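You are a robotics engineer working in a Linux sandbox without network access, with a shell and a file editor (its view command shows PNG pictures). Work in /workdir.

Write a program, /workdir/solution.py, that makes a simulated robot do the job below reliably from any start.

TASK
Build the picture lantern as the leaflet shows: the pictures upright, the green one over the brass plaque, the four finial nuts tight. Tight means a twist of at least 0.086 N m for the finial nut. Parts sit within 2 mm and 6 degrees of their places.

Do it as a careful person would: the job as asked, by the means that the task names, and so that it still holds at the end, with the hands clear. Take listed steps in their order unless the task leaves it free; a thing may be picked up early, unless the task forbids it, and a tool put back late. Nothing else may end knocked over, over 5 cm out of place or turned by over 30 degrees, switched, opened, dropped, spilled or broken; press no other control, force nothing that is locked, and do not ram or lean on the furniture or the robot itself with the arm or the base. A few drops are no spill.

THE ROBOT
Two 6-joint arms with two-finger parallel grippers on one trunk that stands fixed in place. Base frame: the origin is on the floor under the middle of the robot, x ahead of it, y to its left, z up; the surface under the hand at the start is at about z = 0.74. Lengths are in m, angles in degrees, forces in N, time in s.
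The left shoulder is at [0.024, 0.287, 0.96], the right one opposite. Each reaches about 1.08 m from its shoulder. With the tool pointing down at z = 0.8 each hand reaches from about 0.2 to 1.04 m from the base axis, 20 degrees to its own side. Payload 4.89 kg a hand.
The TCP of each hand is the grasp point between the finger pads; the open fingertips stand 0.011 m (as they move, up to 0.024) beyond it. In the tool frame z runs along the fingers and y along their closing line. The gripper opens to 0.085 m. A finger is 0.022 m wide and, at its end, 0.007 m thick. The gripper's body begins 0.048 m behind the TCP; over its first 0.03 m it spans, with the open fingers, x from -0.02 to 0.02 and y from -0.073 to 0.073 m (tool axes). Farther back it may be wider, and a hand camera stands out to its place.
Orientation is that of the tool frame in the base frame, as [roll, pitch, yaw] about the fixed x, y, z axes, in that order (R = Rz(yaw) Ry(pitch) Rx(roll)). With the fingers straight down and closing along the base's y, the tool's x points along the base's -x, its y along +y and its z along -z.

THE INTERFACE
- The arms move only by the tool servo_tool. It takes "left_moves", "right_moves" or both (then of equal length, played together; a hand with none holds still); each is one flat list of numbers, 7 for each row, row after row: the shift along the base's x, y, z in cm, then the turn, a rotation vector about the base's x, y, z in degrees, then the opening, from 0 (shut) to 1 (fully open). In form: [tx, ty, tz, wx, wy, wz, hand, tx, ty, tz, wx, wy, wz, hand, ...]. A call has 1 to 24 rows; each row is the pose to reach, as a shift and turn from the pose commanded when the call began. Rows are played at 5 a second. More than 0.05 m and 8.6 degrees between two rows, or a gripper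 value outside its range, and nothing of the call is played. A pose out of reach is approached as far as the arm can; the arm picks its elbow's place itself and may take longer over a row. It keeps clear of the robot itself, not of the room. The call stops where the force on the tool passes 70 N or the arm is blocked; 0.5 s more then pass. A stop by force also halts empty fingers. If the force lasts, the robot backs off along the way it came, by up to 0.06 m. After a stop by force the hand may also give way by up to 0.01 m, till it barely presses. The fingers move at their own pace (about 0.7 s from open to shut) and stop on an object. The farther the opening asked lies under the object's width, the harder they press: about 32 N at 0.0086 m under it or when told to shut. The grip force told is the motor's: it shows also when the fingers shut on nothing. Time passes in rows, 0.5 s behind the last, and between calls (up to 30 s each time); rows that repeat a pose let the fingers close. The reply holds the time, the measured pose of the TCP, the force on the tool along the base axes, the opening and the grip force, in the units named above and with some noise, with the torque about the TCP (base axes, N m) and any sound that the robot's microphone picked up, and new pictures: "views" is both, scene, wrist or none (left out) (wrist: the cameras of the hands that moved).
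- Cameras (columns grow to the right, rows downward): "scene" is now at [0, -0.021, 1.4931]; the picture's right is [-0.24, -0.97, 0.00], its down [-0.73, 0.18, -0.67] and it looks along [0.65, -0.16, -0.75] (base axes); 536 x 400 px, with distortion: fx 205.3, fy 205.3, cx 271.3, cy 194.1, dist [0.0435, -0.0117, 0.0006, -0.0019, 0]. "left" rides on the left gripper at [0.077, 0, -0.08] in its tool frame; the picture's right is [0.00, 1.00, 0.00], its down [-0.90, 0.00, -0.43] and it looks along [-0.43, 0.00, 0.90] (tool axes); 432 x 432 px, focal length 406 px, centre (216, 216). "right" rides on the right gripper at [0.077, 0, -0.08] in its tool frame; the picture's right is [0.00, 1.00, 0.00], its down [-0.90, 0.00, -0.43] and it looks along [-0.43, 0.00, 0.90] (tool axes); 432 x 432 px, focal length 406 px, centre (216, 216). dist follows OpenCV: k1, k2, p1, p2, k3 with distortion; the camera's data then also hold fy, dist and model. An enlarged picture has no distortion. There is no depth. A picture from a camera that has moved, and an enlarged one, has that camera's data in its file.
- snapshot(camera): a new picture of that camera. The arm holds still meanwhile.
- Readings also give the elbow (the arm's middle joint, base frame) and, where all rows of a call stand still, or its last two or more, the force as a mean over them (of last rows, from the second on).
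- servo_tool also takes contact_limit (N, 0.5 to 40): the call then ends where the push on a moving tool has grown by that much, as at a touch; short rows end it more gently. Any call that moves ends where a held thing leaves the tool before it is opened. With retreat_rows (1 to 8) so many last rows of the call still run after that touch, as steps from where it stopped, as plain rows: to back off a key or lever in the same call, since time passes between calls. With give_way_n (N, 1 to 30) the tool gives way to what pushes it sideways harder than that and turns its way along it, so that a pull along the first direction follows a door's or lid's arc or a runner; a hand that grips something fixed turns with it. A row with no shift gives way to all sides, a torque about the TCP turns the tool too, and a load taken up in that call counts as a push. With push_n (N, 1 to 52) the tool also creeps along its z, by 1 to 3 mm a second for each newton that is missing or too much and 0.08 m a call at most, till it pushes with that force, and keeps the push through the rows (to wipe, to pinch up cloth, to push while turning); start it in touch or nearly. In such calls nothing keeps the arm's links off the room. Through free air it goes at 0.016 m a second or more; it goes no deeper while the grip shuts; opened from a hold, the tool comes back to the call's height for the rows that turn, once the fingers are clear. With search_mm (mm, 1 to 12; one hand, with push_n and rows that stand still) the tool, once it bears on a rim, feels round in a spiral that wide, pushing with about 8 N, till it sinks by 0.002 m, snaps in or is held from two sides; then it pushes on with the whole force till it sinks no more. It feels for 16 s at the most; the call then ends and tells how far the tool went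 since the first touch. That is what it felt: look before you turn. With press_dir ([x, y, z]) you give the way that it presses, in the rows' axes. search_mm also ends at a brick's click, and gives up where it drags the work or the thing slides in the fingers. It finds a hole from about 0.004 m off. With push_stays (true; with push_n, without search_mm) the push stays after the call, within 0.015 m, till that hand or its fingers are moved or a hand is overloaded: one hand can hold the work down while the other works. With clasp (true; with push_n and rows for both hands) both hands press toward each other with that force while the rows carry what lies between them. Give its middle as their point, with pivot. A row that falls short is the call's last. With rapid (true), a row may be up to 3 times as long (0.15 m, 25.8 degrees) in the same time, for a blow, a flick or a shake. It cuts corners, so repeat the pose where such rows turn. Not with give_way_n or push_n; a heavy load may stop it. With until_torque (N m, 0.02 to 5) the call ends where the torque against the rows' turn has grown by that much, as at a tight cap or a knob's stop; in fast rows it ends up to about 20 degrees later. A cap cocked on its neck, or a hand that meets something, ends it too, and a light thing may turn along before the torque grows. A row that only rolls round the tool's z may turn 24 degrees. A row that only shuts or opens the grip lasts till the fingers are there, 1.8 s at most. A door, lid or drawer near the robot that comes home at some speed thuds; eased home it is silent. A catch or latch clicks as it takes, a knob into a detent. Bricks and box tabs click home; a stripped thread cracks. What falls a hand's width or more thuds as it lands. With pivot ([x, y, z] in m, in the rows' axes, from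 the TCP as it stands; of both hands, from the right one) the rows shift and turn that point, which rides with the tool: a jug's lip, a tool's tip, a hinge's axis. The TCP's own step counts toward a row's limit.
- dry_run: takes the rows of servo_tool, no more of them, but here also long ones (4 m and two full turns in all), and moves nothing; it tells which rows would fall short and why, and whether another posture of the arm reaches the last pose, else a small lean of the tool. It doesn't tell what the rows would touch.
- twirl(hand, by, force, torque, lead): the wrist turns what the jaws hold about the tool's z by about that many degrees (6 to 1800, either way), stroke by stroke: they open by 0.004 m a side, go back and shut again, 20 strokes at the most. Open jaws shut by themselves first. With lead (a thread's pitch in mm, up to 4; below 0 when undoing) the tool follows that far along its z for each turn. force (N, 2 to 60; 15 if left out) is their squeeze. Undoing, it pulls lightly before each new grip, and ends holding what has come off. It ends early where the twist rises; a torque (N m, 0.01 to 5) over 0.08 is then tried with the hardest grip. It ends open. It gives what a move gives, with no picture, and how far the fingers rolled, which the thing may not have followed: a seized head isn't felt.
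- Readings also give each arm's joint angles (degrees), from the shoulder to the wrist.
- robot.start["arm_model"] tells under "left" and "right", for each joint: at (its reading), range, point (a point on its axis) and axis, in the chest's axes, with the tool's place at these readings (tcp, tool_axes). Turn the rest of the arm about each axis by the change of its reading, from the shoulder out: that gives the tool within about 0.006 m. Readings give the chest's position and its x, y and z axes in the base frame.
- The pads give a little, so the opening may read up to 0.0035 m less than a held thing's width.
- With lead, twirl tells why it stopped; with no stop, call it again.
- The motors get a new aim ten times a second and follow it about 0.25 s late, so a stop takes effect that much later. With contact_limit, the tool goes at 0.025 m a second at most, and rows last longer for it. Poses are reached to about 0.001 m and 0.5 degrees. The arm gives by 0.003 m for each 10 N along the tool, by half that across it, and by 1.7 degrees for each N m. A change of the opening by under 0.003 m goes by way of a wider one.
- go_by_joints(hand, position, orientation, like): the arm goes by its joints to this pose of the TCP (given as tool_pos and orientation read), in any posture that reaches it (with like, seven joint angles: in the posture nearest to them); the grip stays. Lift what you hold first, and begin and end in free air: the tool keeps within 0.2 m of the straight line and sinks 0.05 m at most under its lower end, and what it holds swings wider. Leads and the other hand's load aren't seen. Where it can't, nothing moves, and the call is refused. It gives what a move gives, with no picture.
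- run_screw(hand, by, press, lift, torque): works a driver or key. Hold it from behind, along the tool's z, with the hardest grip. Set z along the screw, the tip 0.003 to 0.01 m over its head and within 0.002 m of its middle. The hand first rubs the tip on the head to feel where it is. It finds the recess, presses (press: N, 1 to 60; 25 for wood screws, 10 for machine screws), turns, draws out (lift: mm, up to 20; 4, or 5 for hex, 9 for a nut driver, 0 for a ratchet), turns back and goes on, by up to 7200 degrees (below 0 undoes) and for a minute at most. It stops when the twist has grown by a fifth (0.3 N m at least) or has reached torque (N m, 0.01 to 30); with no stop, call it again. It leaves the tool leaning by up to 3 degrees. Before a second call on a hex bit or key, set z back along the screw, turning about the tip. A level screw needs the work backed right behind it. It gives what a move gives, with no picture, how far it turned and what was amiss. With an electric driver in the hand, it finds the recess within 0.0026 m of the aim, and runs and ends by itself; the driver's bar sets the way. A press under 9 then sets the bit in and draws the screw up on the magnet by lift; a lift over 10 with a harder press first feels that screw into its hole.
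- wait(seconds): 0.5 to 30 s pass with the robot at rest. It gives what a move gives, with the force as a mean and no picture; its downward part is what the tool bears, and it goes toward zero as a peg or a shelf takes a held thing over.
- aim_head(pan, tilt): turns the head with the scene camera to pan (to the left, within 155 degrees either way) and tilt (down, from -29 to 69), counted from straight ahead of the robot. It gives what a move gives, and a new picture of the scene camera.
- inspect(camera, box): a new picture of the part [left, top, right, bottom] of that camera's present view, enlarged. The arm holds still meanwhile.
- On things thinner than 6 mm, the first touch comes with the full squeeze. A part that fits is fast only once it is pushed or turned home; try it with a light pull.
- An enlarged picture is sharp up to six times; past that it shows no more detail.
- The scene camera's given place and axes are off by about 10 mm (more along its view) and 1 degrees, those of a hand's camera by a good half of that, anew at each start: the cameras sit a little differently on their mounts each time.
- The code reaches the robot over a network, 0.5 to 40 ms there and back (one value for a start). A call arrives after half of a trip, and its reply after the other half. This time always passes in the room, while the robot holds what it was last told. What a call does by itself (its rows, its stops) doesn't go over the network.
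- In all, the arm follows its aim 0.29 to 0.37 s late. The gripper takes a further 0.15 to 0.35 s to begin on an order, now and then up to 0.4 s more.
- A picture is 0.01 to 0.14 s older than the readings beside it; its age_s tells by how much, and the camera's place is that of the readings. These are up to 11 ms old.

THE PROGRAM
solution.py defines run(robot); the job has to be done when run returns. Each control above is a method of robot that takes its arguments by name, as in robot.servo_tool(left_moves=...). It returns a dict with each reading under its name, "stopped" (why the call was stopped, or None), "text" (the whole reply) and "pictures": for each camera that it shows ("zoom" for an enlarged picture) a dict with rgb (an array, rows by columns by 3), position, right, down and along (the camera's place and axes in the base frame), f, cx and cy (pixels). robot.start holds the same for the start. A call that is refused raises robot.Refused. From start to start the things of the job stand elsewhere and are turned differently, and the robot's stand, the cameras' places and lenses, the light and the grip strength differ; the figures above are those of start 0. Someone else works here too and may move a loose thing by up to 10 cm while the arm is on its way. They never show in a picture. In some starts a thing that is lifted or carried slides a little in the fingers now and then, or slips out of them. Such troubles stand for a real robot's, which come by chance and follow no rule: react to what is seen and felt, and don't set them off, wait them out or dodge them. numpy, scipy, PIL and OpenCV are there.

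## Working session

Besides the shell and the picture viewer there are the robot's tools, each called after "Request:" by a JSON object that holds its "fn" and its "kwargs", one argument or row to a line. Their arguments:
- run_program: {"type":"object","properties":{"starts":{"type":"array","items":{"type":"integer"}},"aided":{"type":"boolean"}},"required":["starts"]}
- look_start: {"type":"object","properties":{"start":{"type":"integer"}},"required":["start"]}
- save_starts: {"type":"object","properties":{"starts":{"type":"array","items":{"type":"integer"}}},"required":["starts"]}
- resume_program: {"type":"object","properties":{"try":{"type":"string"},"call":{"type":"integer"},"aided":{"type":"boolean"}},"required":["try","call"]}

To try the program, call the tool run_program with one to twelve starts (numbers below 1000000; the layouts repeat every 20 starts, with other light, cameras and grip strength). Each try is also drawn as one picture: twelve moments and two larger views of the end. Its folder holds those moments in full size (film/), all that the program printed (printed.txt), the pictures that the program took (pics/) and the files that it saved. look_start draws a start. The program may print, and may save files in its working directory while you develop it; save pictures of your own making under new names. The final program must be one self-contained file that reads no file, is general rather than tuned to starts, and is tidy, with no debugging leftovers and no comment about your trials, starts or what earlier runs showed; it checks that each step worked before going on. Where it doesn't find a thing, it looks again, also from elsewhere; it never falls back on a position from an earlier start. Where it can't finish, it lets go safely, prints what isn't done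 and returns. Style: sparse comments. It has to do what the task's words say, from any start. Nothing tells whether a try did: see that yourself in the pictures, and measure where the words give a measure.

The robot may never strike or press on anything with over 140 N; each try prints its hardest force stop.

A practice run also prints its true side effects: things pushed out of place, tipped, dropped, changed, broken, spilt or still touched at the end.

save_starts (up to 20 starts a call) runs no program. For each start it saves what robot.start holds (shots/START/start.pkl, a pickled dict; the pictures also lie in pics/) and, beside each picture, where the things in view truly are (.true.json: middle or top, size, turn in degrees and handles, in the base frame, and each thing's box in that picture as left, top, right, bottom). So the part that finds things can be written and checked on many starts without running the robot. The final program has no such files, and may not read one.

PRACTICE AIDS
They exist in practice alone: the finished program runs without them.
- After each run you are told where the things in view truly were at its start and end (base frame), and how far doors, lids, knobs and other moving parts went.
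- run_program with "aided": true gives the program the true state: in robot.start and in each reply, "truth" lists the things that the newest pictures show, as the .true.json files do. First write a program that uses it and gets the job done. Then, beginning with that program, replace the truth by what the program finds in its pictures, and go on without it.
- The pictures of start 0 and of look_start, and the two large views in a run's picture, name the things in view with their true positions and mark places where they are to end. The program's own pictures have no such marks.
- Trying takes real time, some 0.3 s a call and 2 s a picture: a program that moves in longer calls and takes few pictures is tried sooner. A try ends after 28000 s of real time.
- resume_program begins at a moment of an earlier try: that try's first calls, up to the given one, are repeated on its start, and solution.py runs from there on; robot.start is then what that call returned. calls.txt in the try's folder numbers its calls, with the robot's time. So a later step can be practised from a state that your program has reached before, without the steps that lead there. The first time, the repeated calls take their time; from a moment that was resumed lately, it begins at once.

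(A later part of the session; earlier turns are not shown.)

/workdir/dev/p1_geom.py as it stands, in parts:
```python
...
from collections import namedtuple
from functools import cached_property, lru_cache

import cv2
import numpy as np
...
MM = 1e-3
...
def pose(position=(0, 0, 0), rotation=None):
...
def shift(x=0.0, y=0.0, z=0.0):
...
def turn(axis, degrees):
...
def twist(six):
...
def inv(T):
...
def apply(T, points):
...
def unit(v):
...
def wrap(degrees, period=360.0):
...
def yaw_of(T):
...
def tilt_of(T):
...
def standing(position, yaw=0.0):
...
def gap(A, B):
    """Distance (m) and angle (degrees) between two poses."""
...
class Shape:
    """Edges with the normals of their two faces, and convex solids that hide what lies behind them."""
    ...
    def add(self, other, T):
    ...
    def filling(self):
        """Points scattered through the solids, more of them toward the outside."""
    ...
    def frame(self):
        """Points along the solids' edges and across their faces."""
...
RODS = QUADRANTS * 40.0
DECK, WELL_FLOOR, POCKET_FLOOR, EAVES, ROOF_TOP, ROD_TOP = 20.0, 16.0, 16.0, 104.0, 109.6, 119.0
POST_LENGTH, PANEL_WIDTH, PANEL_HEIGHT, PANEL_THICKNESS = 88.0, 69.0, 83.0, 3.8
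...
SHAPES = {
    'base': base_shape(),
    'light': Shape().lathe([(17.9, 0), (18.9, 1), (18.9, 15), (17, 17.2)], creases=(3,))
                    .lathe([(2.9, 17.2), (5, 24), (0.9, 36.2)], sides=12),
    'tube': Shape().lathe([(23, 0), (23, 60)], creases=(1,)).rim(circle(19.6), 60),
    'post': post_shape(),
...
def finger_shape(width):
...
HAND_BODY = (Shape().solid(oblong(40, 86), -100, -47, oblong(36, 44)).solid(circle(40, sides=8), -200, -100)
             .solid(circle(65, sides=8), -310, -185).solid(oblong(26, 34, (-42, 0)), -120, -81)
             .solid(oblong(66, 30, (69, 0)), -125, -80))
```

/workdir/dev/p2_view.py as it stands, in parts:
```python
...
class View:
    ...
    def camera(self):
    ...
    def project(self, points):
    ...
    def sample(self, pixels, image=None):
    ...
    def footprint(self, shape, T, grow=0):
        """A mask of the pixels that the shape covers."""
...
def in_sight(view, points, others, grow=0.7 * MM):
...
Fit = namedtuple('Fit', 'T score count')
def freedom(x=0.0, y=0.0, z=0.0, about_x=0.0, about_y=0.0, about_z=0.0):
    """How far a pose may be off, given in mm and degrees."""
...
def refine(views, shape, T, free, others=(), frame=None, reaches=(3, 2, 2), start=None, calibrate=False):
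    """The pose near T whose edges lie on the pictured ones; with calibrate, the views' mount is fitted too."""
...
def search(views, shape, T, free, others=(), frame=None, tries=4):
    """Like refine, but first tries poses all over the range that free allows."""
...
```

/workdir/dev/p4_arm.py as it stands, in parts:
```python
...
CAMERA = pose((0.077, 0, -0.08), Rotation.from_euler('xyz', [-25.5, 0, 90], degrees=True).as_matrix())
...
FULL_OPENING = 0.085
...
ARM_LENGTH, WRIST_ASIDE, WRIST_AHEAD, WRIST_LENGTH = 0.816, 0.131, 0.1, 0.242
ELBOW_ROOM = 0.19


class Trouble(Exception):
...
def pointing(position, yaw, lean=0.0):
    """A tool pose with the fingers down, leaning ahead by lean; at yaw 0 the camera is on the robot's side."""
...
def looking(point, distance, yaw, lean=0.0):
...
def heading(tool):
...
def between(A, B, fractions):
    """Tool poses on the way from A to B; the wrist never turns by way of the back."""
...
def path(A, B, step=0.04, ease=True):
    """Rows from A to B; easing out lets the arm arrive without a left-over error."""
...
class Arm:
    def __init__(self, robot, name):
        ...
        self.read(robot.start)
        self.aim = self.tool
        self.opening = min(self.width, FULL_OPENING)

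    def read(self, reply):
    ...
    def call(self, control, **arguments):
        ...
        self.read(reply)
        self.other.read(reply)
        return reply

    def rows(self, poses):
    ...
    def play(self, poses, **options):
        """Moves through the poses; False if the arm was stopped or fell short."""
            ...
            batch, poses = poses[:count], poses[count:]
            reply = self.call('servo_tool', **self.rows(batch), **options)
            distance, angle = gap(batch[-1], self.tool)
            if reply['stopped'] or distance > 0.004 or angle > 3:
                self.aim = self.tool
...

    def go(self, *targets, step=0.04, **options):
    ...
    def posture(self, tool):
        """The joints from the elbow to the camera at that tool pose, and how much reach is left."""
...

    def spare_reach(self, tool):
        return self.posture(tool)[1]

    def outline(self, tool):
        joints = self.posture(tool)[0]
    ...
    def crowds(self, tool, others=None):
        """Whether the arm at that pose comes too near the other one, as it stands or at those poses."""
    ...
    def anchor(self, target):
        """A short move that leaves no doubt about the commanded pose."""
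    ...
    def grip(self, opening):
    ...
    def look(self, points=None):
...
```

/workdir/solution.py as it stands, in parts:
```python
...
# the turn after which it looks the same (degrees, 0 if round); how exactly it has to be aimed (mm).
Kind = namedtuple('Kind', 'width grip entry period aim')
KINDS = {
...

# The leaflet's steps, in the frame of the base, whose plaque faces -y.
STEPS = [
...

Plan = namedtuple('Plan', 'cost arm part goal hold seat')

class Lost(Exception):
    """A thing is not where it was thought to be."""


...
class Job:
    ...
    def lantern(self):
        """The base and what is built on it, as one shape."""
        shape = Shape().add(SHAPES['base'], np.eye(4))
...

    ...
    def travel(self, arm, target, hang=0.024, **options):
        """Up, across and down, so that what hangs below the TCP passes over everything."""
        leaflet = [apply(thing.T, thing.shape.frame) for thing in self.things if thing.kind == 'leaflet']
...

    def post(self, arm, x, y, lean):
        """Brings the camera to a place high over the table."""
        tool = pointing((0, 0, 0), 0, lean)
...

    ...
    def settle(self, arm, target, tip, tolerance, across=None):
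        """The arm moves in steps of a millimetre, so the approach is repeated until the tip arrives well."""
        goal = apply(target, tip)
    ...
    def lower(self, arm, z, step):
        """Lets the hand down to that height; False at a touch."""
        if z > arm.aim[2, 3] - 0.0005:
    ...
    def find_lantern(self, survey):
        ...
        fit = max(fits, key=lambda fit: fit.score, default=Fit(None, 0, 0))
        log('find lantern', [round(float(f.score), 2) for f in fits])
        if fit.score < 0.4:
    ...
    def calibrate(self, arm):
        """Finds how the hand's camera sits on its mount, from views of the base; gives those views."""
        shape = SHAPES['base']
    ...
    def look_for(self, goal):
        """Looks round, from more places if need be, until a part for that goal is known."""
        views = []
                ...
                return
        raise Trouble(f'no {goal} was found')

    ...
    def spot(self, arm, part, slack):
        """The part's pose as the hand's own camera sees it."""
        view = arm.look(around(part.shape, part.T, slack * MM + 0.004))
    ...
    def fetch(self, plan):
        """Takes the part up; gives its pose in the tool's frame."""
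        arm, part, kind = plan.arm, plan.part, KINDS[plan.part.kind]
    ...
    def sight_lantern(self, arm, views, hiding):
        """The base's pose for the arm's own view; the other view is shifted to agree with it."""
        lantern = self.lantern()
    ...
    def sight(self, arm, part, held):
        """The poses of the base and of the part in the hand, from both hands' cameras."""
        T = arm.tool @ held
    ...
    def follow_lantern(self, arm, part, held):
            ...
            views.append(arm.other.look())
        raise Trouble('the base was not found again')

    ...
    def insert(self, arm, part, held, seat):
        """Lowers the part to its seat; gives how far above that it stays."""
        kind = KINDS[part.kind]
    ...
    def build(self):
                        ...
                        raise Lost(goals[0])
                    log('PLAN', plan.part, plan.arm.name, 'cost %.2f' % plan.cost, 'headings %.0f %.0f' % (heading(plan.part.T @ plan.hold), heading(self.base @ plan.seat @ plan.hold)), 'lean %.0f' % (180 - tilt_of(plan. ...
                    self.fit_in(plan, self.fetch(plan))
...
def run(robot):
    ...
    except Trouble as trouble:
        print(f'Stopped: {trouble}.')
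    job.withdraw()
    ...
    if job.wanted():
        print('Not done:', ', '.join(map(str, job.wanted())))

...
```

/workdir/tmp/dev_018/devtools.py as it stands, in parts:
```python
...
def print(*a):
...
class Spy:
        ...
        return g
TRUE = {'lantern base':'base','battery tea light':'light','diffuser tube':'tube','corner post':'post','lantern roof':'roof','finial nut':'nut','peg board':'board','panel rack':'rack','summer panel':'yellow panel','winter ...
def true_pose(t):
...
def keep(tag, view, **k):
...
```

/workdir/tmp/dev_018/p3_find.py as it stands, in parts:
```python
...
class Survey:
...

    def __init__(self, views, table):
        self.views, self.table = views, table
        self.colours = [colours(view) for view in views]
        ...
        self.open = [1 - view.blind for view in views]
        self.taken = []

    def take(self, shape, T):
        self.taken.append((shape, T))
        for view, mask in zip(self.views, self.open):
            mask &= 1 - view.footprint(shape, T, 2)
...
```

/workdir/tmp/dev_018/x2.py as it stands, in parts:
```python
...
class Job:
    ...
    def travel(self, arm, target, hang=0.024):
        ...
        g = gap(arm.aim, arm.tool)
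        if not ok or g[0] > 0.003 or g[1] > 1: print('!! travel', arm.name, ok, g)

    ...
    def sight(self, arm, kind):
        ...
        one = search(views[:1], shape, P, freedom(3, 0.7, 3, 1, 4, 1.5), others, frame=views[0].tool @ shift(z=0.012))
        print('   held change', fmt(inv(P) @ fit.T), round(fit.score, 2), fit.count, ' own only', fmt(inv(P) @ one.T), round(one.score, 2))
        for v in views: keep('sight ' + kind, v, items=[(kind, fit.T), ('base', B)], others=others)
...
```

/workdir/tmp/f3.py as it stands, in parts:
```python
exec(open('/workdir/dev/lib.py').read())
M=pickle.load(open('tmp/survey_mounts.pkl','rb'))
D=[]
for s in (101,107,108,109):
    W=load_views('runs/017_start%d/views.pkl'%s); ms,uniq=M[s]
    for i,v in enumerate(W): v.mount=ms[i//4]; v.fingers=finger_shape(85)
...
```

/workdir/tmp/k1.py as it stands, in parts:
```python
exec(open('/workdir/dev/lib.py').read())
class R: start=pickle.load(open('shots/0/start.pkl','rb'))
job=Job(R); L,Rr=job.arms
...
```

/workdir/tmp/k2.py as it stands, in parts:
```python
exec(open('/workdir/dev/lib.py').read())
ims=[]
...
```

View /workdir/tmp/a.png

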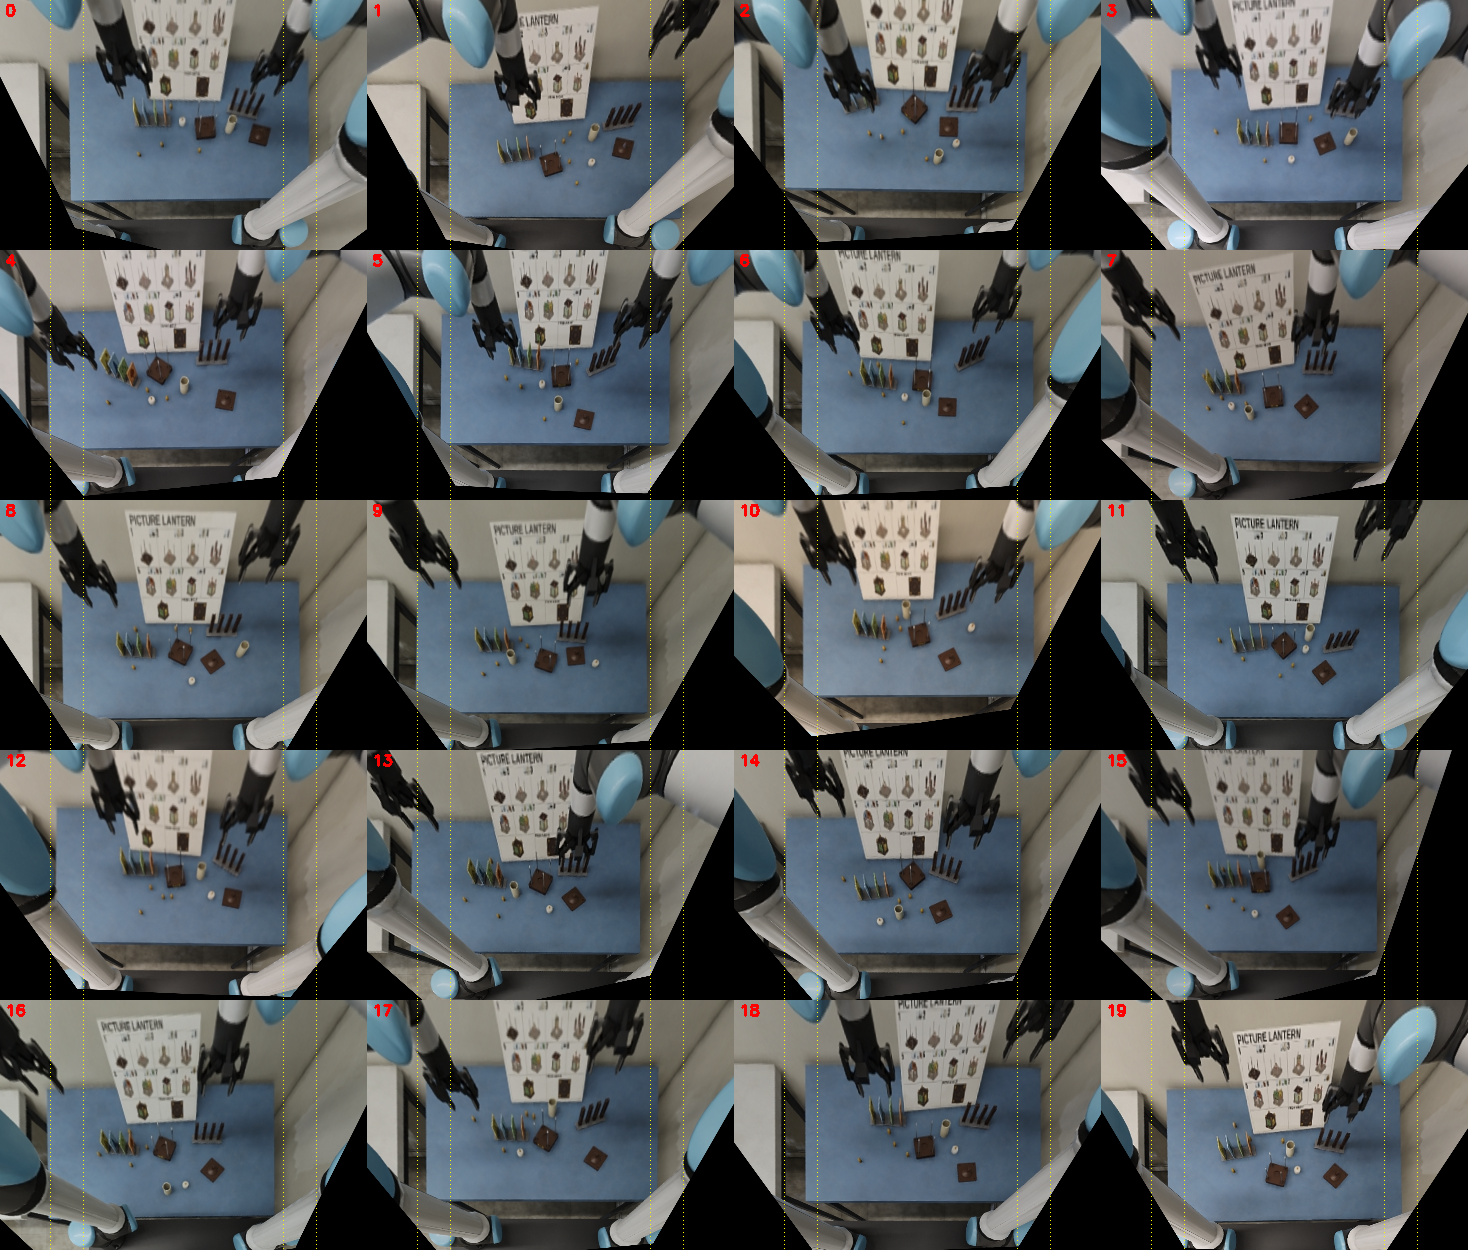

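```bash
cd /workdir && python3 - <<'EOF'
s=open('dev/p4_arm.py').read()
s=s.replace("ELBOW_ROOM = 0.19\n","ELBOW_ROOM, SIDE_ROOM, WRIST_RANGE = 0.17, 0.63, 125\n")
s=s.replace("""        self.aim = self.tool
        self.opening = min(self.width, FULL_OPENING)
""","""        self.aim, self.stopped = self.tool, None
        self.opening = min(self.width, FULL_OPENING)
""")
s=s.replace("""        self.other.read(reply)
        return reply
""","""        self.other.read(reply)
        self.stopped = reply['stopped']
""")
s=s.replace("""            reply = self.call('servo_tool', **self.rows(batch), **options)
            distance, angle = gap(batch[-1], self.tool)
            if reply['stopped'] or""","""            self.call('servo_tool', **self.rows(batch), **options)
            distance, angle = gap(batch[-1], self.tool)
            if self.stopped or""")
s=s.replace("""    def spare_reach(self, tool):
        return self.posture(tool)[1]
""","""    def spare_reach(self, tool):
        joints, spare = self.posture(tool)
        return spare if np.abs(joints[:, 1]).max() < SIDE_ROOM and abs(heading(tool)) < WRIST_RANGE else -1
""")
open('dev/p4_arm.py','w').write(s)
s=open('dev/p1_geom.py').read()
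s=s.replace("from functools import cached_property, lru_cache\n","from functools import cached_property, lru_cache\nfrom itertools import product\n")
open('dev/p1_geom.py','w').write(s)
EOF
cat > dev/p5_job.py <<'EOF'


# ---------------------------------------------------------------- the job

# Width between the fingers, TCP above the part's foot and height at which it meets the lantern (mm);
# the turn after which it looks the same (degrees, 0 if round); how exactly it has to be aimed (mm).
Kind = namedtuple('Kind', 'width grip entry period aim')
KINDS = {
    'light': Kind(37.8, 29, DECK, 0, 0.4),
    'tube': Kind(46, 56, WELL_FLOOR + 17.2, 0, 0.5),
    'post': Kind(17.9, 84, ROD_TOP, 90, 0.35),
    'panel': Kind(PANEL_THICKNESS, 87, EAVES, 180, 0.2),
    'roof': Kind(18, 41, ROD_TOP, 90, 0.35),
    'nut': Kind(17.8, 27, ROD_TOP, 0, 0.35),
}

# The leaflet's steps, in the frame of the base, whose plaque faces -y.
STEPS = [
    [Thing('light', 'white', shift(z=WELL_FLOOR * MM))],
    [Thing('tube', 'cream', shift(z=DECK * MM))],
    [Thing('post', 'brown', shift(*rod * MM, POCKET_FLOOR * MM)) for rod in RODS],
    *[[Thing('panel', colour, turn('z', side) @ shift(0, -40 * MM, DECK * MM))]
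      for colour, side in (('blue', -90), ('orange', 180), ('yellow', 90), ('green', 0))],
    [Thing('roof', 'brown', shift(z=EAVES * MM))],
    [Thing('nut', 'brass', shift(*rod * MM, ROOF_TOP * MM)) for rod in RODS],
]
PLAQUE = np.array([[x, -58, z] for x in np.linspace(-18, 18, 13) for z in (7, 10, 13)]) * MM
TABLE = 0.74
NUT_TORQUE, THREAD_PITCH = 0.13, 0.8

# Camera places over an arm's own side of the table (x, y, lean), and views of the base (heading, lean, distance).
PARKED = (0.36, 0.48, -20)
TOURS = [((0.46, 0.40, -10), (0.46, 0.13, -10), (0.66, 0.15, -20), (0.68, 0.42, -20)),
         (PARKED, (0.36, 0.20, -20), (0.56, 0.06, 0), (0.60, 0.30, 0), (0.64, 0.48, -10))]
CALIBRATION_VIEWS = ((0, 0, 0.34), (-45, 20, 0.42), (-85, 0, 0.28), (-40, -20, 0.24), (40, -20, 0.24), (95, 0, 0.28), (50, 20, 0.42))
DETOURS = sorted(product(range(-90, 91, 15), range(-20, 31, 10), (0, 0.04, 0.08)),
                 key=lambda detour: np.linalg.norm(np.divide(detour, (15, 8, 0.03))))

# A seat is given in the base's frame; a plan without a goal only sets the part down there.
Plan = namedtuple('Plan', 'cost arm part goal hold seat')


class Lost(Exception):
    """A thing is not where it was thought to be."""


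def around(shape, T, margin):
    corners = apply(T, shape.corners)
    return np.vstack([corners + step * margin for step in np.vstack([np.eye(3), -np.eye(3)])])


def hand_of(arm, body=False):
    return [(finger_shape(arm.width / MM), arm.tool)] + [(HAND_BODY, arm.tool)] * body


def clearance(tool, opening, points):
    local = apply(inv(tool), points)
    local = local[np.hypot(local[:, 0], local[:, 1]) < 0.13]
    return min(shape.distance(local).min() for shape in (finger_shape(opening), HAND_BODY)) if len(local) else 0.05


class Job:
    def __init__(self, robot):
        self.robot = robot
        self.arms = left, right = Arm(robot, 'left'), Arm(robot, 'right')
        left.other, right.other = right, left
        self.table = TABLE
        self.base = None
        self.things = []
        self.built = []

    def wanted(self):
        return [goal for step in STEPS for goal in step if goal not in self.built]

    def lantern(self):
        """The base and what is built on it, as one shape."""
        shape = Shape().add(SHAPES['base'], np.eye(4))
        for goal in self.built:
            shape.add(goal.shape, goal.T)
        return shape

    def surroundings(self, skip=None):
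        return [(thing.shape, thing.T) for thing in self.things if thing is not skip]

    def obstacles(self, skip=None):
        solids = self.surroundings(skip) + [(SHAPES['base'], self.base)] + [(goal.shape, self.base @ goal.T) for goal in self.built]
        return np.vstack([apply(T, shape.frame) for shape, T in solids])

    # ------------------------------------------------------------ getting about

    def cruising_height(self):
        return self.table + (0.162 if any(goal.kind == 'roof' for goal in self.built) else 0.137)

    def clear_of_leaflet(self, tools):
        sheets = [apply(thing.T, thing.shape.frame) for thing in self.things if thing.kind == 'leaflet']
        return all(clearance(tool, 60, points) > 0.02 for points in sheets for tool in tools)

    def route(self, start, target, hang):
        """Up, across and down, so that what hangs below the TCP passes over everything."""
        if np.linalg.norm((start - target)[:2, 3]) < 0.004 and gap(start, target)[1] < 3:
            return [target]
        for z in self.cruising_height() + hang + np.array([0, 0.05, 0.1, 0.15]):
            ends = [shift(z=max(z - T[2, 3], 0)) @ T for T in (start, target)]
            if self.clear_of_leaflet([shift(z=-down) @ T for T in between(*ends, np.linspace(0.1, 0.9, 9)) for down in (0, hang - 0.024)]):
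                break
        return [end for end, T in zip(ends, (start, target)) if z > T[2, 3] + 0.002] + [target]

    def travel(self, arm, target, hang=0.024, **options):
        """Takes the hand to the target; an empty other hand gets out of its way."""
        other = arm.other
        for _ in range(3):
            corners = self.route(arm.aim, target, hang)
            sweep = [T for a, b in zip([arm.aim] + corners, corners) for T in between(a, b, np.linspace(0.2, 1, 5))]
            parked = self.overlook(other, *PARKED)
            if other.opening and gap(other.aim, parked)[0] > 0.02 and any(map(arm.crowds, sweep)):
                log('   make way', other.name)
                other.go(*self.route(other.aim, parked, 0.1))
            if arm.go(*corners, **options):
                return True
            log('!! travel', arm.name, arm.stopped, fmt(inv(target) @ arm.tool), 'to', fmt(target), 'call', self.robot.n)
            if arm.stopped:
                break
        return False

    def overlook(self, arm, x, y, lean):
        tool = pointing((0, 0, 0), 0, lean)
        return pose((x, arm.side * y, self.table + 0.5) - (tool @ CAMERA)[:3, 3]) @ tool

    def station(self, arm, place=PARKED):
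        """Brings the camera to a place high over the table."""
        arm.opening = FULL_OPENING
        self.travel(arm, self.overlook(arm, *place), 0.15)

    def face(self, arm, point, distance, yaw, lean, busy=None):
        """Points the camera from as near to that direction as reach, room and the other arm's busy poses allow."""
        for more_yaw, more_lean, farther in DETOURS:
            place = looking(point, distance + farther, yaw + more_yaw, lean + more_lean)
            if (place[2, 3] > self.cruising_height() + 0.02 and arm.spare_reach(place) > 0.012
                    and not arm.crowds(place, busy) and self.clear_of_leaflet([place])):
                if more_yaw or more_lean or farther: log('   face', arm.name, yaw, lean, '+', more_yaw, more_lean, farther)  #dbg
                if gap(arm.aim, place)[0] > 0.02:
                    self.travel(arm, place)
                return
        log('!! no viewpoint')
        self.station(arm)

    def watch(self, arm, work):
        """Brings the idle hand's camera to the lantern's side, clear of the other hand's work at that pose."""
        arm.opening = FULL_OPENING
        self.face(arm, apply(self.base, (0, 0, 0.1)), 0.47, -arm.side * 62, 30, [work, shift(z=0.12) @ work])

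    def settle(self, arm, target, tip, tolerance, across=None):
        """The arm moves in steps of a millimetre, so the approach is repeated until the tip arrives well."""
        goal = apply(target, tip)
        arm.anchor(target)
        misses = []  #dbg
        for _ in range(14):
            miss = goal - apply(arm.tool, tip)
            off = np.linalg.norm(miss[:2])
            misses.append(round(float(off * 1000), 2))  #dbg
            if (off if across is None else max(abs(miss @ across), off / 3)) < tolerance:
                break
            place = pose(arm.tool[:3, 3] + miss, target[:3, :3])
            arm.play([pose(np.full(3, k * MM)) @ place for k in (1, 2, 1, 0, 0)], give_way_n=8)
        log('   settle', misses, 'miss', miss * 1000, 'angle', round(gap(target, arm.tool)[1], 2))

    def lower(self, arm, z, step):
        """Lets the hand down to that height; False at a touch."""
        if z > arm.aim[2, 3] - 0.0005:
            return True
        return arm.play(path(arm.aim, shift(z=z - arm.aim[2, 3]) @ arm.aim, step, ease=False), contact_limit=6, give_way_n=2)

    def rise(self, arm, height):
        arm.play(path(arm.aim, shift(z=height) @ arm.aim, 0.006, ease=False), give_way_n=3)

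    def withdraw(self):
        for arm in sorted(self.arms, key=lambda arm: arm.side * arm.tool[1, 3]):
            self.station(arm)

    # ------------------------------------------------------------ finding out where things are

    def tour(self, stops):
        views = []
        self.withdraw()
        for arm in self.arms:
            for stop in stops:
                self.station(arm, stop)
                views.append(arm.look())
                keep('survey', views[-1])
            self.station(arm)
        return views

    def find_lantern(self, survey, depth=0.5):
        """Depth is how far (mm) the views may be wrong about heights."""
        shape = self.lantern()
        guesses = survey.guesses(SHAPES['base'].filling[:80], ring_round(shape), 'any' if self.built else 'brown', 4)
        turns = (0, 90, 180, 270) if len(self.built) > 2 else (0,)
        fits = [survey.confirm(shape, T @ turn('z', k), 'any', freedom(8, 8, depth, 0, 0, 8)) for T in guesses for k in turns]
        if self.base is not None:
            fits.append(survey.confirm(shape, self.base, 'any', freedom(3, 3, depth, 0, 0, 2)))
        fit = max(fits, key=lambda fit: fit.score, default=Fit(None, 0, 0))
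        log('find lantern', [round(float(f.score), 2) for f in fits])
        if fit.score < 0.4:
            return False
        yaw = yaw_of(fit.T) if self.base is None else yaw_of(self.base) + wrap(yaw_of(fit.T) - yaw_of(self.base), 90)
        self.base = standing((*fit.T[:2, 3], self.table), yaw)
        self.face_plaque(survey.views, 0.45)
        survey.take(shape, self.base)
        return True

    def face_plaque(self, views, least):
        """Turns the base's frame so that the side with most brass is on -y, if that stands out; unseen sides count 0.3."""
        sides = [self.base @ turn('z', k) for k in (0, 90, 180, 270)]
        hits, seen = np.zeros((2, 4))
        for view in views:
            masks = colours(view)
            brass = (masks['brass'] | masks['yellow']).astype(np.float32)
            for k, side in enumerate(sides):
                points = apply(side, PLAQUE)
                points = points[in_sight(view, points, self.surroundings() + [(view.fingers, view.tool)])]
                if len(points) and unit(points.mean(0) - view.camera[:3, 3]) @ side[:3, 1] > 0.12:
                    hits[k], seen[k] = hits[k] + view.sample(view.project(points), brass).sum(), seen[k] + len(points)
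        shares = (hits + 3) / (seen + 10)
        log('plaque', shares, seen)
        best, second = np.sort(shares)[:1:-1]
        if best > least:
            self.base = sides[np.argmax(shares)]
        return best, second

    def find_plaque(self, views):
        for arm in self.arms * 2:
            best, second = self.face_plaque(views, 0)
            if best > max(0.35, 1.5 * second):
                return
            self.face(arm, apply(self.base, PLAQUE.mean(0)), 0.3, np.clip(wrap(yaw_of(self.base) + 90), -120, 120), 10)
            views = views + [arm.look(around(SHAPES['base'], self.base, 0.004))]
            keep('plaque', views[-1])
            self.station(arm)
        best, second = self.face_plaque(views, 0)
        if best < 2 * second + 0.05:
            raise Trouble('the plaque was not found')

    def calibrate(self, arm):
        """Finds how the hand's camera sits on its mount, from views of the base; gives those views."""
        shape = SHAPES['base']
        marks = np.array([[*rod, z] for rod in RODS for z in (DECK, ROD_TOP)]) * MM
        views, sightings = [], []
        for yaw, lean, distance in CALIBRATION_VIEWS:
            self.face(arm, apply(self.base, (0, 0, 0.055)), distance, -arm.side * yaw, lean)
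            view = arm.look(around(shape, self.base, 0.02))
            view.blind = view.footprint(view.fingers, view.tool, 4)
            fit = search([view], shape, self.base, freedom(18, 18, 14, 1, 1, 3))
            keep('calib', view, items=[('base', fit.T)])
            log('calib', arm.name, yaw, round(fit.score, 2), fit.count)
            if fit.score > 0.5:
                views.append(view)
                sightings.append(view.project(apply(fit.T, marks)))
        self.station(arm)
        if len(views) < 5:
            raise Lost('the base')

        def misses(x):
            for view in views:
                view.mount = arm.mount @ twist(x[:6])
            seen = [view.project(apply(self.base @ twist(x[6:]), marks)) - pixels for view, pixels in zip(views, sightings)]
            return np.r_[np.ravel(seen), x[9:11] * 2000]

        x = least_squares(misses, np.zeros(12), loss='soft_l1', x_scale=0.01).x
        misses(x)
        fit = refine(views, shape, self.base @ twist(x[6:]), freedom(5, 5, 5, 0.1, 0.1, 2), reaches=(3, 2, 2, 2), calibrate=True)
        log('mount', arm.name, fmt(views[0].mount), 'base', fmt(fit.T), round(fit.score, 2))
        if fit.score < 0.55:
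            raise Lost('the base')
        arm.mount, self.table = views[0].mount, fit.T[2, 3]
        self.base = standing(fit.T[:3, 3], yaw_of(fit.T))
        return views

    def calibrate_both(self):
        close, bases = zip(*[(self.calibrate(arm), self.base) for arm in self.arms])
        if gap(*bases)[0] > 0.003:
            raise Lost('the base')
        self.base = standing(np.mean(bases, 0)[:3, 3], yaw_of(self.base))
        self.table = self.base[2, 3]
        for arm, views in zip(self.arms, close):
            refine(views, SHAPES['base'], self.base, freedom(0, 0, 0, 0, 0, 0.1), calibrate=True)
            arm.mount = views[0].mount
        return sum(close, [])

    def get_ready(self):
        for stops in TOURS * 2:
            views = self.tour(stops)
            self.things = Survey(views, self.table).find_leaflet()
            surveys = (Survey([view for view in views if view.arm is arm], self.table, self.surroundings()) for arm in self.arms)
            if any(self.find_lantern(survey, 14) for survey in surveys):
                with suppress(Lost):
                    close = self.calibrate_both()
                    self.take_stock(views)
                    return self.find_plaque(close)
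        raise Trouble('the base was not found')

    def take_stock(self, views):
        for view in views:
            view.mount = view.arm.mount
        survey = Survey(views, self.table)
        wanted = [goal.kind for goal in self.wanted()]
        things = survey.find_leaflet()
        if not self.find_lantern(survey):
            survey.take(self.lantern(), self.base)
        things += survey.find('roof', 'brown', wanted.count('roof'))
        things += survey.find_holder('rack') + survey.find_holder('board')
        for kind, colour in (('tube', 'cream'), ('light', 'white'), ('post', 'brown'), ('nut', 'brass')):
            things += survey.find(kind, colour, wanted.count(kind) - sum(thing.kind == kind for thing in things))
        self.things = things
        report_stock(self)  #dbg

    def look_for(self, goal):
        """Looks round, from more places if need be, until a part for that goal is known."""
        views = []
        for stops in TOURS:
            views += self.tour(stops)
            self.take_stock(views)
            if any(str(thing) == str(goal) for thing in self.things):
                return
        raise Trouble(f'no {goal} was found')

    # ------------------------------------------------------------ choosing how to carry a part

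    def room(self, tool, opening, obstacles):
        lowest = apply(tool, np.vstack([finger_shape(opening).corners, HAND_BODY.corners]))[:, 2].min()
        return min(clearance(tool, opening, obstacles), 6 * (lowest - self.table))

    def plans(self, part, goal, places, leans):
        """The ways to take the part to one of the places."""
        kind = KINDS[part.kind]
        obstacles = self.obstacles(part)
        source = standing(part.T[:3, 3], yaw_of(part.T)) if tilt_of(part.T) < 10 else part.T
        for yaw, lean in product(range(0, 360, kind.period or 15), leans):
            hold = pointing((0, 0, (kind.grip - 15) * MM), yaw, lean) @ shift(z=-0.015)
            grasp = source @ hold
            room = self.room(grasp, kind.width + 14, obstacles) if abs(heading(grasp)) < WRIST_RANGE else 0
            if room < 0.001:
                continue
            for place, spin in product(places, range(0, 360, kind.period or 90)):
                seat = place @ turn('z', spin - (0 if kind.period else yaw))
                home = self.base @ seat @ hold
                high = [shift(z=self.cruising_height() - T[2, 3]) @ T @ hold for T in (source, self.base @ seat)]
                spares = [min(map(arm.spare_reach, high)) for arm in self.arms]
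                snug = min(room, 2 * self.room(home, kind.width + 10, obstacles)) if max(spares) > -0.005 else 0
                for arm, spare in zip(self.arms, spares):
                    cost = (max(0, 0.012 - snug) * 500 + max(0, 0.025 - spare) * 300 + abs(lean) / 10
                            + (abs(heading(grasp)) + 2 * abs(heading(home))) / 200
                            + max(0, arm.side * (self.base - part.T)[1, 3]) * 8)
                    if snug > 0.001 and spare > -0.005:
                        yield Plan(cost, arm, part, goal, hold, seat)

    def free_places(self, part):
        """Roomy places on the table that both hands reach, in the base's frame."""
        spots = np.array(list(product(np.arange(0.40, 0.63, 0.02), np.arange(-0.26, 0.27, 0.02))))
        merit = np.minimum(cdist(spots, self.obstacles(part)[:, :2]).min(1), 0.13) - 0.1 * cdist(spots, [part.T[:2, 3]])[:, 0]
        places = []
        for _ in range(3):
            places.append(spots[np.argmax(merit)])
            merit[cdist(spots, places[-1:])[:, 0] < 0.08] = -1
        return [inv(self.base) @ shift(x, y, self.table) for x, y in places]

    def choose(self, goals):
        """The cheapest plan for the goal that is hardest to serve, or else for moving a part to where it can be taken."""
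        def cheapest(plans):
            return min(plans, key=lambda plan: plan.cost, default=None)

        parts = [thing for thing in self.things if str(thing) == str(goals[0])]
        leans = (0, 14) if goals[0].kind in ('post', 'panel') else (0,)
        best = [cheapest(plan for part in parts for plan in self.plans(part, goal, [goal.T], leans)) for goal in goals]
        if any(best) or goals[0].kind == 'panel':
            return max(filter(None, best), key=lambda plan: plan.cost, default=None)
        return cheapest(plan for part in parts for plan in self.plans(part, None, self.free_places(part), (0, 14, -14, 28, -28)))

    # ------------------------------------------------------------ fetching a part

    def spot(self, arm, part, slack):
        """The part's pose as the hand's own camera sees it."""
        view = arm.look(around(part.shape, part.T, slack * MM + 0.004))
        lean = {'panel': (2.5, 0), 'post': (1, 1)}.get(part.kind, (0, 0))
        free = freedom(slack, slack, 0.2, *lean, slack * 0.6 * bool(KINDS[part.kind].period))
        others = self.surroundings(part) + [(self.lantern(), self.base)] + hand_of(arm)
        fit = search([view], part.shape, part.T, free, others)
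        share = Survey([view], self.table, others).share(part.shape, fit.T, part.colour)
        keep('spot ' + part.kind, view, items=[(part.kind, fit.T)], others=others)
        log('   spot', part, fmt(inv(part.T) @ fit.T), round(fit.score, 2), fit.count, 'share', round(share, 2))
        if fit.score < 0.35:
            raise Lost(part)
        return fit.T

    def holds(self, arm, part):
        return 0.5 < arm.width / MM / KINDS[part.kind].width and arm.width / MM < KINDS[part.kind].width + 3

    def fetch(self, plan):
        """Takes the part up; gives its pose in the tool's frame."""
        arm, part, kind = plan.arm, plan.part, KINDS[plan.part.kind]
        self.watch(arm.other, self.base @ plan.seat @ plan.hold)
        arm.opening = (kind.width + 14) * MM
        top = part.shape.corners[:, 2].max()
        self.travel(arm, shift(z=max(0.07, 0.13 - kind.grip * MM)) @ part.T @ plan.hold)
        part.T = self.spot(arm, part, 7)
        grasp = part.T @ plan.hold
        above = shift(z=top + 0.03 - kind.grip * MM) @ grasp
        if not self.travel(arm, above, contact_limit=6):
            raise Lost(part)
        self.settle(arm, above, np.zeros(3), 0.0006)
        if not arm.play(path(arm.aim, grasp, 0.005, ease=False) + [grasp], contact_limit=6, give_way_n=8):
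            raise Lost(part)
        self.spot(arm, part, 1.5)
        arm.grip(0)
        log('   gripped', arm.width, arm.force, fmt(inv(grasp) @ arm.tool))
        held = inv(arm.tool) @ part.T
        self.things.remove(part)
        if self.holds(arm, part):
            self.rise(arm, 0.03)
        if not self.holds(arm, part):
            raise Lost(part)
        return held

    def carry(self, arm, part, held, place):
        """Brings the part over that place, at cruising height."""
        hover = shift(z=self.cruising_height() - place[2, 3]) @ place @ inv(held)
        self.travel(arm, hover, KINDS[part.kind].grip * MM)
        if not self.holds(arm, part):
            raise Lost(part)

    def let_go(self, arm, part):
        arm.grip(max(arm.width, KINDS[part.kind].width * MM) + 0.01)
        self.rise(arm, 0.03)

    def set_down(self, arm, part, held, place):
        self.carry(arm, part, held, place)
        floor = (place @ inv(held))[2, 3]
        if self.lower(arm, floor + 0.012, 0.004):
            self.lower(arm, floor - 0.008, 0.001)
        part.T = standing((*(arm.tool @ held)[:2, 3], place[2, 3]), yaw_of(arm.tool @ held))
        self.things.append(part)
        self.let_go(arm, part)

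    # ------------------------------------------------------------ fitting a part

    def sight_lantern(self, arm, views, hiding):
        """The base's pose for the arm's own view; the other view is shifted to agree with it."""
        lantern = self.lantern()
        fits = []
        for view in views:
            others = hiding + hand_of(arm, view.arm is not arm)
            fit = search([view], lantern, self.base, freedom(4, 4, 0.5, 0.1, 0.1, 2), others)
            built = [(goal.shape, fit.T @ goal.T) for goal in self.built]
            fine = refine([view], SHAPES['base'], fit.T, freedom(0.3, 0.3, 0.2, 0.03, 0.03, 0.3), others + built)
            fits.append(Fit(fine.T, fit.score, fit.count))
            log('   base by', view.arm.name, fmt(inv(self.base) @ fit.T), round(fit.score, 2), fit.count, 'fine', fmt(inv(fit.T) @ fine.T), round(fine.score, 2), fine.count)
        own, other = (fit.score > 0.4 and fit.count > 60 for fit in fits)
        if not (own or other):
            return None
        base = fits[0 if own else 1].T
        if own and other:
            views[1].reported = base @ inv(fits[1].T) @ views[1].reported
        self.base = standing((*base[:2, 3], self.table), yaw_of(base))
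        return base

    def sight(self, arm, part, held):
        """The poses of the base and of the part in the hand, from both hands' cameras."""
        T = arm.tool @ held
        points = np.vstack([around(SHAPES['base'], self.base, 0.004), around(part.shape, T, 0.004)])
        views = [arm.look(points), arm.other.look(points)]
        T = views[0].tool @ held
        base = self.sight_lantern(arm, views, [(part.shape, T)])
        if base is None:
            return None, held
        others = [(self.lantern(), base)] + hand_of(arm)
        spin = 8 if part.kind == 'roof' else 1.5
        for free in (freedom(2.5, 0.7, 3, 1, 4, spin), freedom(10, 0.7, 12, 1, 18, spin)):
            fit = search(views, part.shape, T, free, others, frame=views[0].tool @ shift(z=0.012))
            log('   held change', fmt(inv(T) @ fit.T), round(fit.score, 2), fit.count)
            if fit.score > 0.55:
                break
        for view in views: keep('sight ' + part.kind, view, items=[(part.kind, fit.T), ('base', base)], others=others)  #dbg
        return base, (inv(views[0].tool) @ fit.T if fit.score > 0.4 else held)

    def follow_lantern(self, arm, hiding):
        """Finds the lantern again without emptying that hand."""
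        self.travel(arm, shift(z=0.05) @ arm.aim)
        views = [arm.look(), arm.other.look()]
        for stop in TOURS[0] + TOURS[1]:
            if self.find_lantern(Survey(views, self.table, [(shape, arm.tool @ held) for shape, held in hiding])):
                return
            if not arm.other.crowds(self.overlook(arm.other, *stop)):
                self.station(arm.other, stop)
                views.append(arm.other.look())
        raise Trouble('the base was not found again')

    def wiggle(self, arm):
        square = [(1, 0), (1, 1), (0, 1), (-1, 1), (-1, 0), (-1, -1), (0, -1), (1, -1), (1, 0), (0, 0), (0, 0)]
        arm.play([shift(x * MM, y * MM) @ arm.aim for x, y in square], push_n=2, press_dir=[0, 0, -1])
        arm.aim = arm.tool

    def insert(self, arm, part, held, seat):
        """Lowers the part to its seat; gives how far above that it stays."""
        kind = KINDS[part.kind]
        home = seat @ inv(held)
        floor, lift = home[2, 3], self.table + kind.entry * MM - seat[2, 3]
        start = shift(z=lift + 0.005) @ home
        if arm.aim[2, 3] > start[2, 3] + 0.03 and not arm.go(shift(z=0.005) @ start, contact_limit=6):
            return arm.tool[2, 3] - floor
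        self.settle(arm, start, held[:3, 3], kind.aim * MM, seat[:3, 1] if part.kind == 'panel' else None)
        for _ in range(4):
            for height, step in ((lift - 0.005, 0.001), (0.009, 0.003), (-0.006, 0.001)):
                if not self.lower(arm, floor + height, step):
                    break
            stuck = arm.tool[2, 3] - floor
            log('   touch', fmt(inv(seat) @ arm.tool @ held), arm.force)
            if part.kind == 'nut' or stuck < (-0.004 if part.kind == 'post' else 0.001) or not self.holds(arm, part):
                break
            self.wiggle(arm)
            log('   wiggled', fmt(inv(seat) @ arm.tool @ held), arm.force)
            if arm.tool[2, 3] - floor > stuck - 0.0008 or arm.tool[2, 3] - floor < 0.001:
                break
        return arm.tool[2, 3] - floor

    def fit_in(self, plan, held):
        """Brings the part to its seat, and keeps hold of it."""
        arm, part, kind = plan.arm, plan.part, KINDS[plan.part.kind]
        least, most = (0.001, 0.0078) if part.kind == 'nut' else (-0.004, 0.003)
        for _ in range(6):
            self.carry(arm, part, held, self.base @ plan.seat)
            self.watch(arm.other, self.base @ plan.seat @ plan.hold)
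            base, held = self.sight(arm, part, held)
            if base is None:
                self.follow_lantern(arm, [(part.shape, held)])
                continue
            seat = plan.seat
            if not kind.period:
                seat = seat @ turn('z', yaw_of(arm.tool @ held) - yaw_of(base @ seat))
            high = self.insert(arm, part, held, base @ seat)
            if not self.holds(arm, part):
                raise Lost(part)
            if least < high < most:
                return
            log('!! not seated', high)
            self.rise(arm, max(0.005, self.table + kind.entry * MM + 0.005 - (arm.tool @ held)[2, 3]))
        self.set_down(arm, part, held, part.T)
        raise Lost(part)

    def screw(self, arm):
        """Turns the nut until the twist is reached; False if it never is."""
        for _ in range(5):
            arm.call('twirl', hand=arm.name, by=1800, force=15, torque=NUT_TORQUE, lead=THREAD_PITCH)
            arm.aim, arm.opening = arm.tool, arm.width
            log('   twirl', fmt(inv(self.base) @ arm.tool), arm.force, arm.torque, self.robot.last['time_s'])
            if arm.stopped:
                break
        return 'torque asked' in (arm.stopped or '')

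    def check(self, arm, goal):
        """The part's pose in the frame of its seat, if it is seen near there."""
        for more in (0, 35, -35):
            self.face(arm, apply(self.base, (0, 0, 0.09)), 0.3, heading(arm.aim) + more, 15)
            points = np.vstack([around(SHAPES['base'], self.base, 0.004), around(goal.shape, self.base @ goal.T, 0.01)])
            views = [arm.look(points), arm.other.look(points)]
            base = self.sight_lantern(arm, views, [(goal.shape, self.base @ goal.T)])
            if base is None:
                self.follow_lantern(arm, [])
                continue
            others = [(self.lantern(), base)] + hand_of(arm)
            fit = search(views, goal.shape, base @ goal.T @ shift(z=0.002), freedom(1.5, 1.5, 4, 1, 1, 2), others)
            for view in views: keep('check ' + goal.kind, view, items=[(goal.kind, fit.T)], others=others)  #dbg
            log('   placed', fmt(inv(base @ goal.T) @ fit.T), round(fit.score, 2), fit.count)
            if fit.score > 0.45:
                return inv(base @ goal.T) @ fit.T
        return None

    def carry_out(self, plan):
        arm, part, goal = plan.arm, plan.part, plan.goal
        held = self.fetch(plan)
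        if goal is None:
            return self.set_down(arm, part, held, self.base @ plan.seat)
        self.fit_in(plan, held)
        tight = part.kind != 'nut' or self.screw(arm)
        self.let_go(arm, part)
        error = self.check(arm, goal)
        if error is None:
            raise Lost(part)
        if tight and np.linalg.norm(error[:3, 3]) < 0.0018:
            self.built.append(goal)
        elif part.kind == 'nut':
            raise Trouble('a nut does not screw down')
        else:
            log('!! sits badly')
            self.things.append(Thing(part.kind, part.colour, self.base @ goal.T @ error))

    def build(self):
        self.get_ready()
        save(self, 'ready')  #dbg
        for step in STEPS:
            for _ in range(3 * len(step) + 5):
                goals = [goal for goal in step if goal not in self.built]
                if not goals:
                    break
                plan = self.choose(goals)
                try:
                    if plan is None:
                        raise Lost(goals[0])
                    log('PLAN', plan.part, 'RELAY' * (plan.goal is None), plan.arm.name, 'cost %.2f' % plan.cost, 'headings %.0f %.0f' % (heading(plan.part.T @ plan.hold), heading(self.base @ plan.seat @ plan.hold)), 'lean %.0f' % (180 - tilt_of(plan.hold)), 'call', self.robot.n, self.robot.last['time_s'])
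                    self.carry_out(plan)
                    save(self, 'built%d' % len(self.built))  #dbg
                except Lost as lost:
                    log('!! LOST', lost, 'call', self.robot.n); report_truth(self)
                    if plan:
                        self.let_go(plan.arm, plan.part)
                    self.look_for(goals[0])
            if any(goal not in self.built for goal in step):
                raise Trouble(f'the {step[0]} could not be put in its place')


def run(robot):
    robot = Spy(robot)  #dbg
    job = Job(robot)
    resume(job)  #dbg
    try:
        job.build()
    except (Trouble, robot.Refused) as trouble:
        print(f'Stopped: {trouble}.')
    job.withdraw()
    report_truth(job)  #dbg
    if job.wanted():
        print('Not done:', ', '.join(map(str, job.wanted())))
EOF
python3 - <<'EOF'
s=open('/workdir/dev/p1_geom.py').read()
s=s.replace("from functools import","from contextlib import suppress\nfrom functools import")
open('/workdir/dev/p1_geom.py','w').write(s)
s=open('/workdir/dev/p3_find.py').read()
s=s.replace("""    def __init__(self, views, table):
        self.views, self.table = views, table""","""    def __init__(self, views, table, known=()):
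        self.views, self.table = views, table""")
s=s.replace("""        self.taken = []

""","""        self.taken = []
        for shape, T in known:
            self.take(shape, T)

""")
open('/workdir/dev/p3_find.py','w').write(s)
EOF
cat > tmp/p.py <<'EOF'
exec(open('/workdir/dev/lib.py').read())
def log(*a):
    if a[0] in ('plaque',): print('   ',*a)
def report_stock(j): pass
M=pickle.load(open('tmp/survey_mounts.pkl','rb'))
class R: start=pickle.load(open('shots/0/start.pkl','rb'))
for s in map(int,sys.argv[1:]):
    job=Job(R); W=load_views('runs/017_start%d/views.pkl'%s); ms,uniq=M[s]
    for a,m in zip(job.arms,ms): a.mount=m
    for i,v in enumerate(W): v.arm=job.arms[i//4]; v.fingers=finger_shape(85)
    t0=time.time(); job.take_stock(W); job.face_plaque(W,0); t1=time.time(); out=[]
    ty=[t['yaw'] for t in uniq if t['name']=='lantern base'][0]
    for step in STEPS:
        while goals:=[g for g in step if g not in job.built]:
            p=job.choose(goals)
            if p is None: out.append('NONE'); job.built.append(goals[0]); continue
            out.append('%s%s%s %.1f %.0f/%.0f%s'%('RELAY '*(p.goal is None),str(p.part)[:3],p.arm.name[0].upper(),p.cost,heading(p.part.T@p.hold),heading(job.base@p.seat@p.hold),'*' if tilt_of(p.hold)<175 else ''))
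            if p.goal is None: p.part.T=job.base@p.seat; continue
            job.built.append(p.goal); job.things.remove(p.part)
    print(s,'yawerr %.0f'%wrap(yaw_of(job.base)-ty),'%.0f+%.0fs'%(t1-t0,time.time()-t1),', '.join(out))
EOF
python3 tmp/p.py 100 101 102 103 104 105 106 107 108 109
```

```text
    plaque [0.532 0.3   0.061 0.035] [39.  0. 39. 75.]
    plaque [0.532 0.3   0.061 0.035] [39.  0. 39. 75.]
100 yawerr -1 6+5s ligL 0.2 21/5, tubR 0.1 -6/5, posR 0.4 75/5, posR 0.4 75/5, posR 0.1 -13/5, posR 0.1 -15/5, bluL 3.8 -0/-85, oraL 3.0 -0/5, yelL 5.6 -0/-85*, greL 4.8 0/5*, rooR 0.1 -15/5, nutR 2.7 -4/5, nutL 2.4 0/5, nutL 2.4 1/5, nutL 2.5 6/5
    plaque [0.3   0.061 0.545 0.061] [ 0. 39. 39. 39.]
    plaque [0.545 0.061 0.3   0.061] [39. 39.  0. 39.]
101 yawerr 0 5+4s ligR 0.2 5/18, tubR 0.2 1/18, posR 0.6 -79/18, posR 0.6 -81/18, posR 0.6 -81/18, posR 0.2 9/18, bluL 3.7 7/-72, oraL 3.2 7/18, yelL 3.7 7/-72, greL 3.2 7/18, rooR 0.2 -13/18, nutR 2.6 -2/18, nutR 2.6 5/18, nutR 2.6 -6/18, RELAY nutR 3.7 63/0*, nutR 2.6 0/18
    plaque [0.3   0.3   0.398 0.024] [  0.   0. 117. 117.]
    plaque [0.3   0.3   0.398 0.024] [  0.   0. 117. 117.]
102 yawerr -0 5+4s ligR 0.4 -7/-40, tubR 0.4 -7/-40, posR 2.3 89/50*, posR 1.8 -0/-40*, posR 0.9 90/-40, posR 0.4 0/-40, bluL 3.5 18/-40, oraL 6.5 18/50*, yelL 3.5 18/-40, greL 3.6 18/50, rooR 0.4 -1/-40, nutL 7.0 1/-40, nutR 2.8 -6/-40, nutL 2.8 -1/-40, nutL 2.8 -5/-40
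    plaque [0.034 0.061 0.3   0.061] [78. 39.  0. 39.]
    plaque [0.034 0.061 0.3   0.061] [78. 39.  0. 39.]
103 yawerr 0 6+5s ligR 0.0 -5/-2, tubR 0.1 6/-2, posR 0.4 78/-2, posR 0.4 79/-2, posR 0.1 -10/-2, posR 0.1 -11/-2, bluL 3.0 -6/-2, oraL 3.9 -5/88, yelL 3.0 -5/-2, greL 3.9 -6/88, rooR 0.1 23/-2, nutR 2.4 2/-2, nutL 2.4 2/-2, nutL 2.4 -3/-2, nutL 2.4 -3/-2
    plaque [0.035 0.309 0.3   0.061] [76. 93.  0. 39.]
    plaque [0.035 0.309 0.3   0.061] [76. 93.  0. 39.]
104 yawerr -1 6+5s ligL 0.4 4/-34, tubR 0.4 4/-34, posR 2.4 -88/56*, posR 2.4 -89/56*, posR 0.8 -89/-34, posR 0.3 0/-34, bluL 3.7 -27/56, oraL 3.5 -27/-34, yelL 3.7 -27/56, greL 3.5 -27/-34, rooR 0.4 -11/-34, nutL 2.7 -0/-34, nutL 2.7 -4/-34, nutR 2.7 -4/-34, nutL 2.7 -7/-34
    plaque [0.448 0.3   0.3   0.034] [78.  0.  0. 78.]
    plaque [0.448 0.3   0.3   0.034] [78.  0.  0. 78.]
105 yawerr -0 5+5s ligL 0.2 -27/5, tubL 0.1 -2/5, posR 0.4 -66/5, posR 0.4 -66/5, posR 0.4 -66/5, posR 0.2 23/5, bluL 3.1 -11/5, oraL 3.9 -11/-85, yelL 3.1 -11/5, greL 3.9 -11/-85, rooR 0.1 -12/5, nutR 2.8 2/5, nutL 2.4 0/5, nutL 2.4 -3/5, nutL 2.4 5/5
    plaque [0.061 0.468 0.034 0.3  ] [39. 78. 78.  0.]
    plaque [0.468 0.034 0.3   0.061] [78. 78.  0. 39.]
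106 yawerr -0 5+5s ligL 0.1 -3/-6, tubR 0.1 3/-6, posR 0.4 -63/-6, posR 0.2 24/-6, posR 0.4 -64/-6, posR 0.2 26/-6, bluL 3.1 -8/-6, oraL 3.9 -8/84, yelL 3.1 -8/-6, greL 3.9 -8/84, rooR 0.1 -2/-6, nutL 2.5 4/-6, nutL 2.5 4/-6, nutL 2.5 -4/-6, nutL 2.5 7/-6
    plaque [0.3   0.038 0.192 0.034] [ 0. 68. 85. 78.]
    plaque [0.3   0.038 0.192 0.034] [ 0. 68. 85. 78.]
107 yawerr -180 5+4s ligL 0.1 3/8, tubL 0.1 6/8, posR 0.5 88/8, posR 0.1 -1/8, posR 0.5 88/8, posR 0.1 -1/8, bluL 3.1 0/8, oraL 3.8 0/-82, yelL 3.1 0/8, greL 3.8 0/-82, rooR 0.3 43/8, nutL 2.5 -0/8, nutL 2.5 2/8, nutL 2.5 2/8, nutL 2.5 3/8
    plaque [0.061 0.303 0.061 0.061] [39. 39. 39. 39.]
    plaque [0.061 0.303 0.061 0.061] [39. 39. 39. 39.]
108 yawerr 0 6+4s ligR 0.3 -2/-28, tubR 0.3 5/-28, posR 0.7 88/-28, posR 0.7 89/-28, posR 0.7 89/-28, posR 0.3 0/-28, bluL 3.6 -4/62, oraL 3.3 -3/-28, yelL 3.6 -4/62, greL 3.3 -4/-28, rooR 0.5 35/-28, nutL 2.7 1/-28, nutL 2.7 1/-28, nutR 2.8 20/-28, nutL 2.8 -27/-28
    plaque [0.061 0.061 0.061 0.093] [39. 39. 39. 39.]
    plaque [0.061 0.061 0.061 0.093] [39. 39. 39. 39.]
109 yawerr 0 6+5s ligR 0.2 -1/-20, tubL 0.2 4/-20, posR 0.6 84/-20, posR 0.2 -5/-20, posR 0.6 85/-20, posR 0.2 -5/-20, bluL 3.7 0/70, oraL 3.2 1/-20, yelL 3.7 0/70, greL 3.2 0/-20, rooR 0.2 5/-20, nutL 2.6 -1/-20, nutL 2.6 3/-20, nutL 2.6 4/-20, nutL 2.9 6/-20
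```

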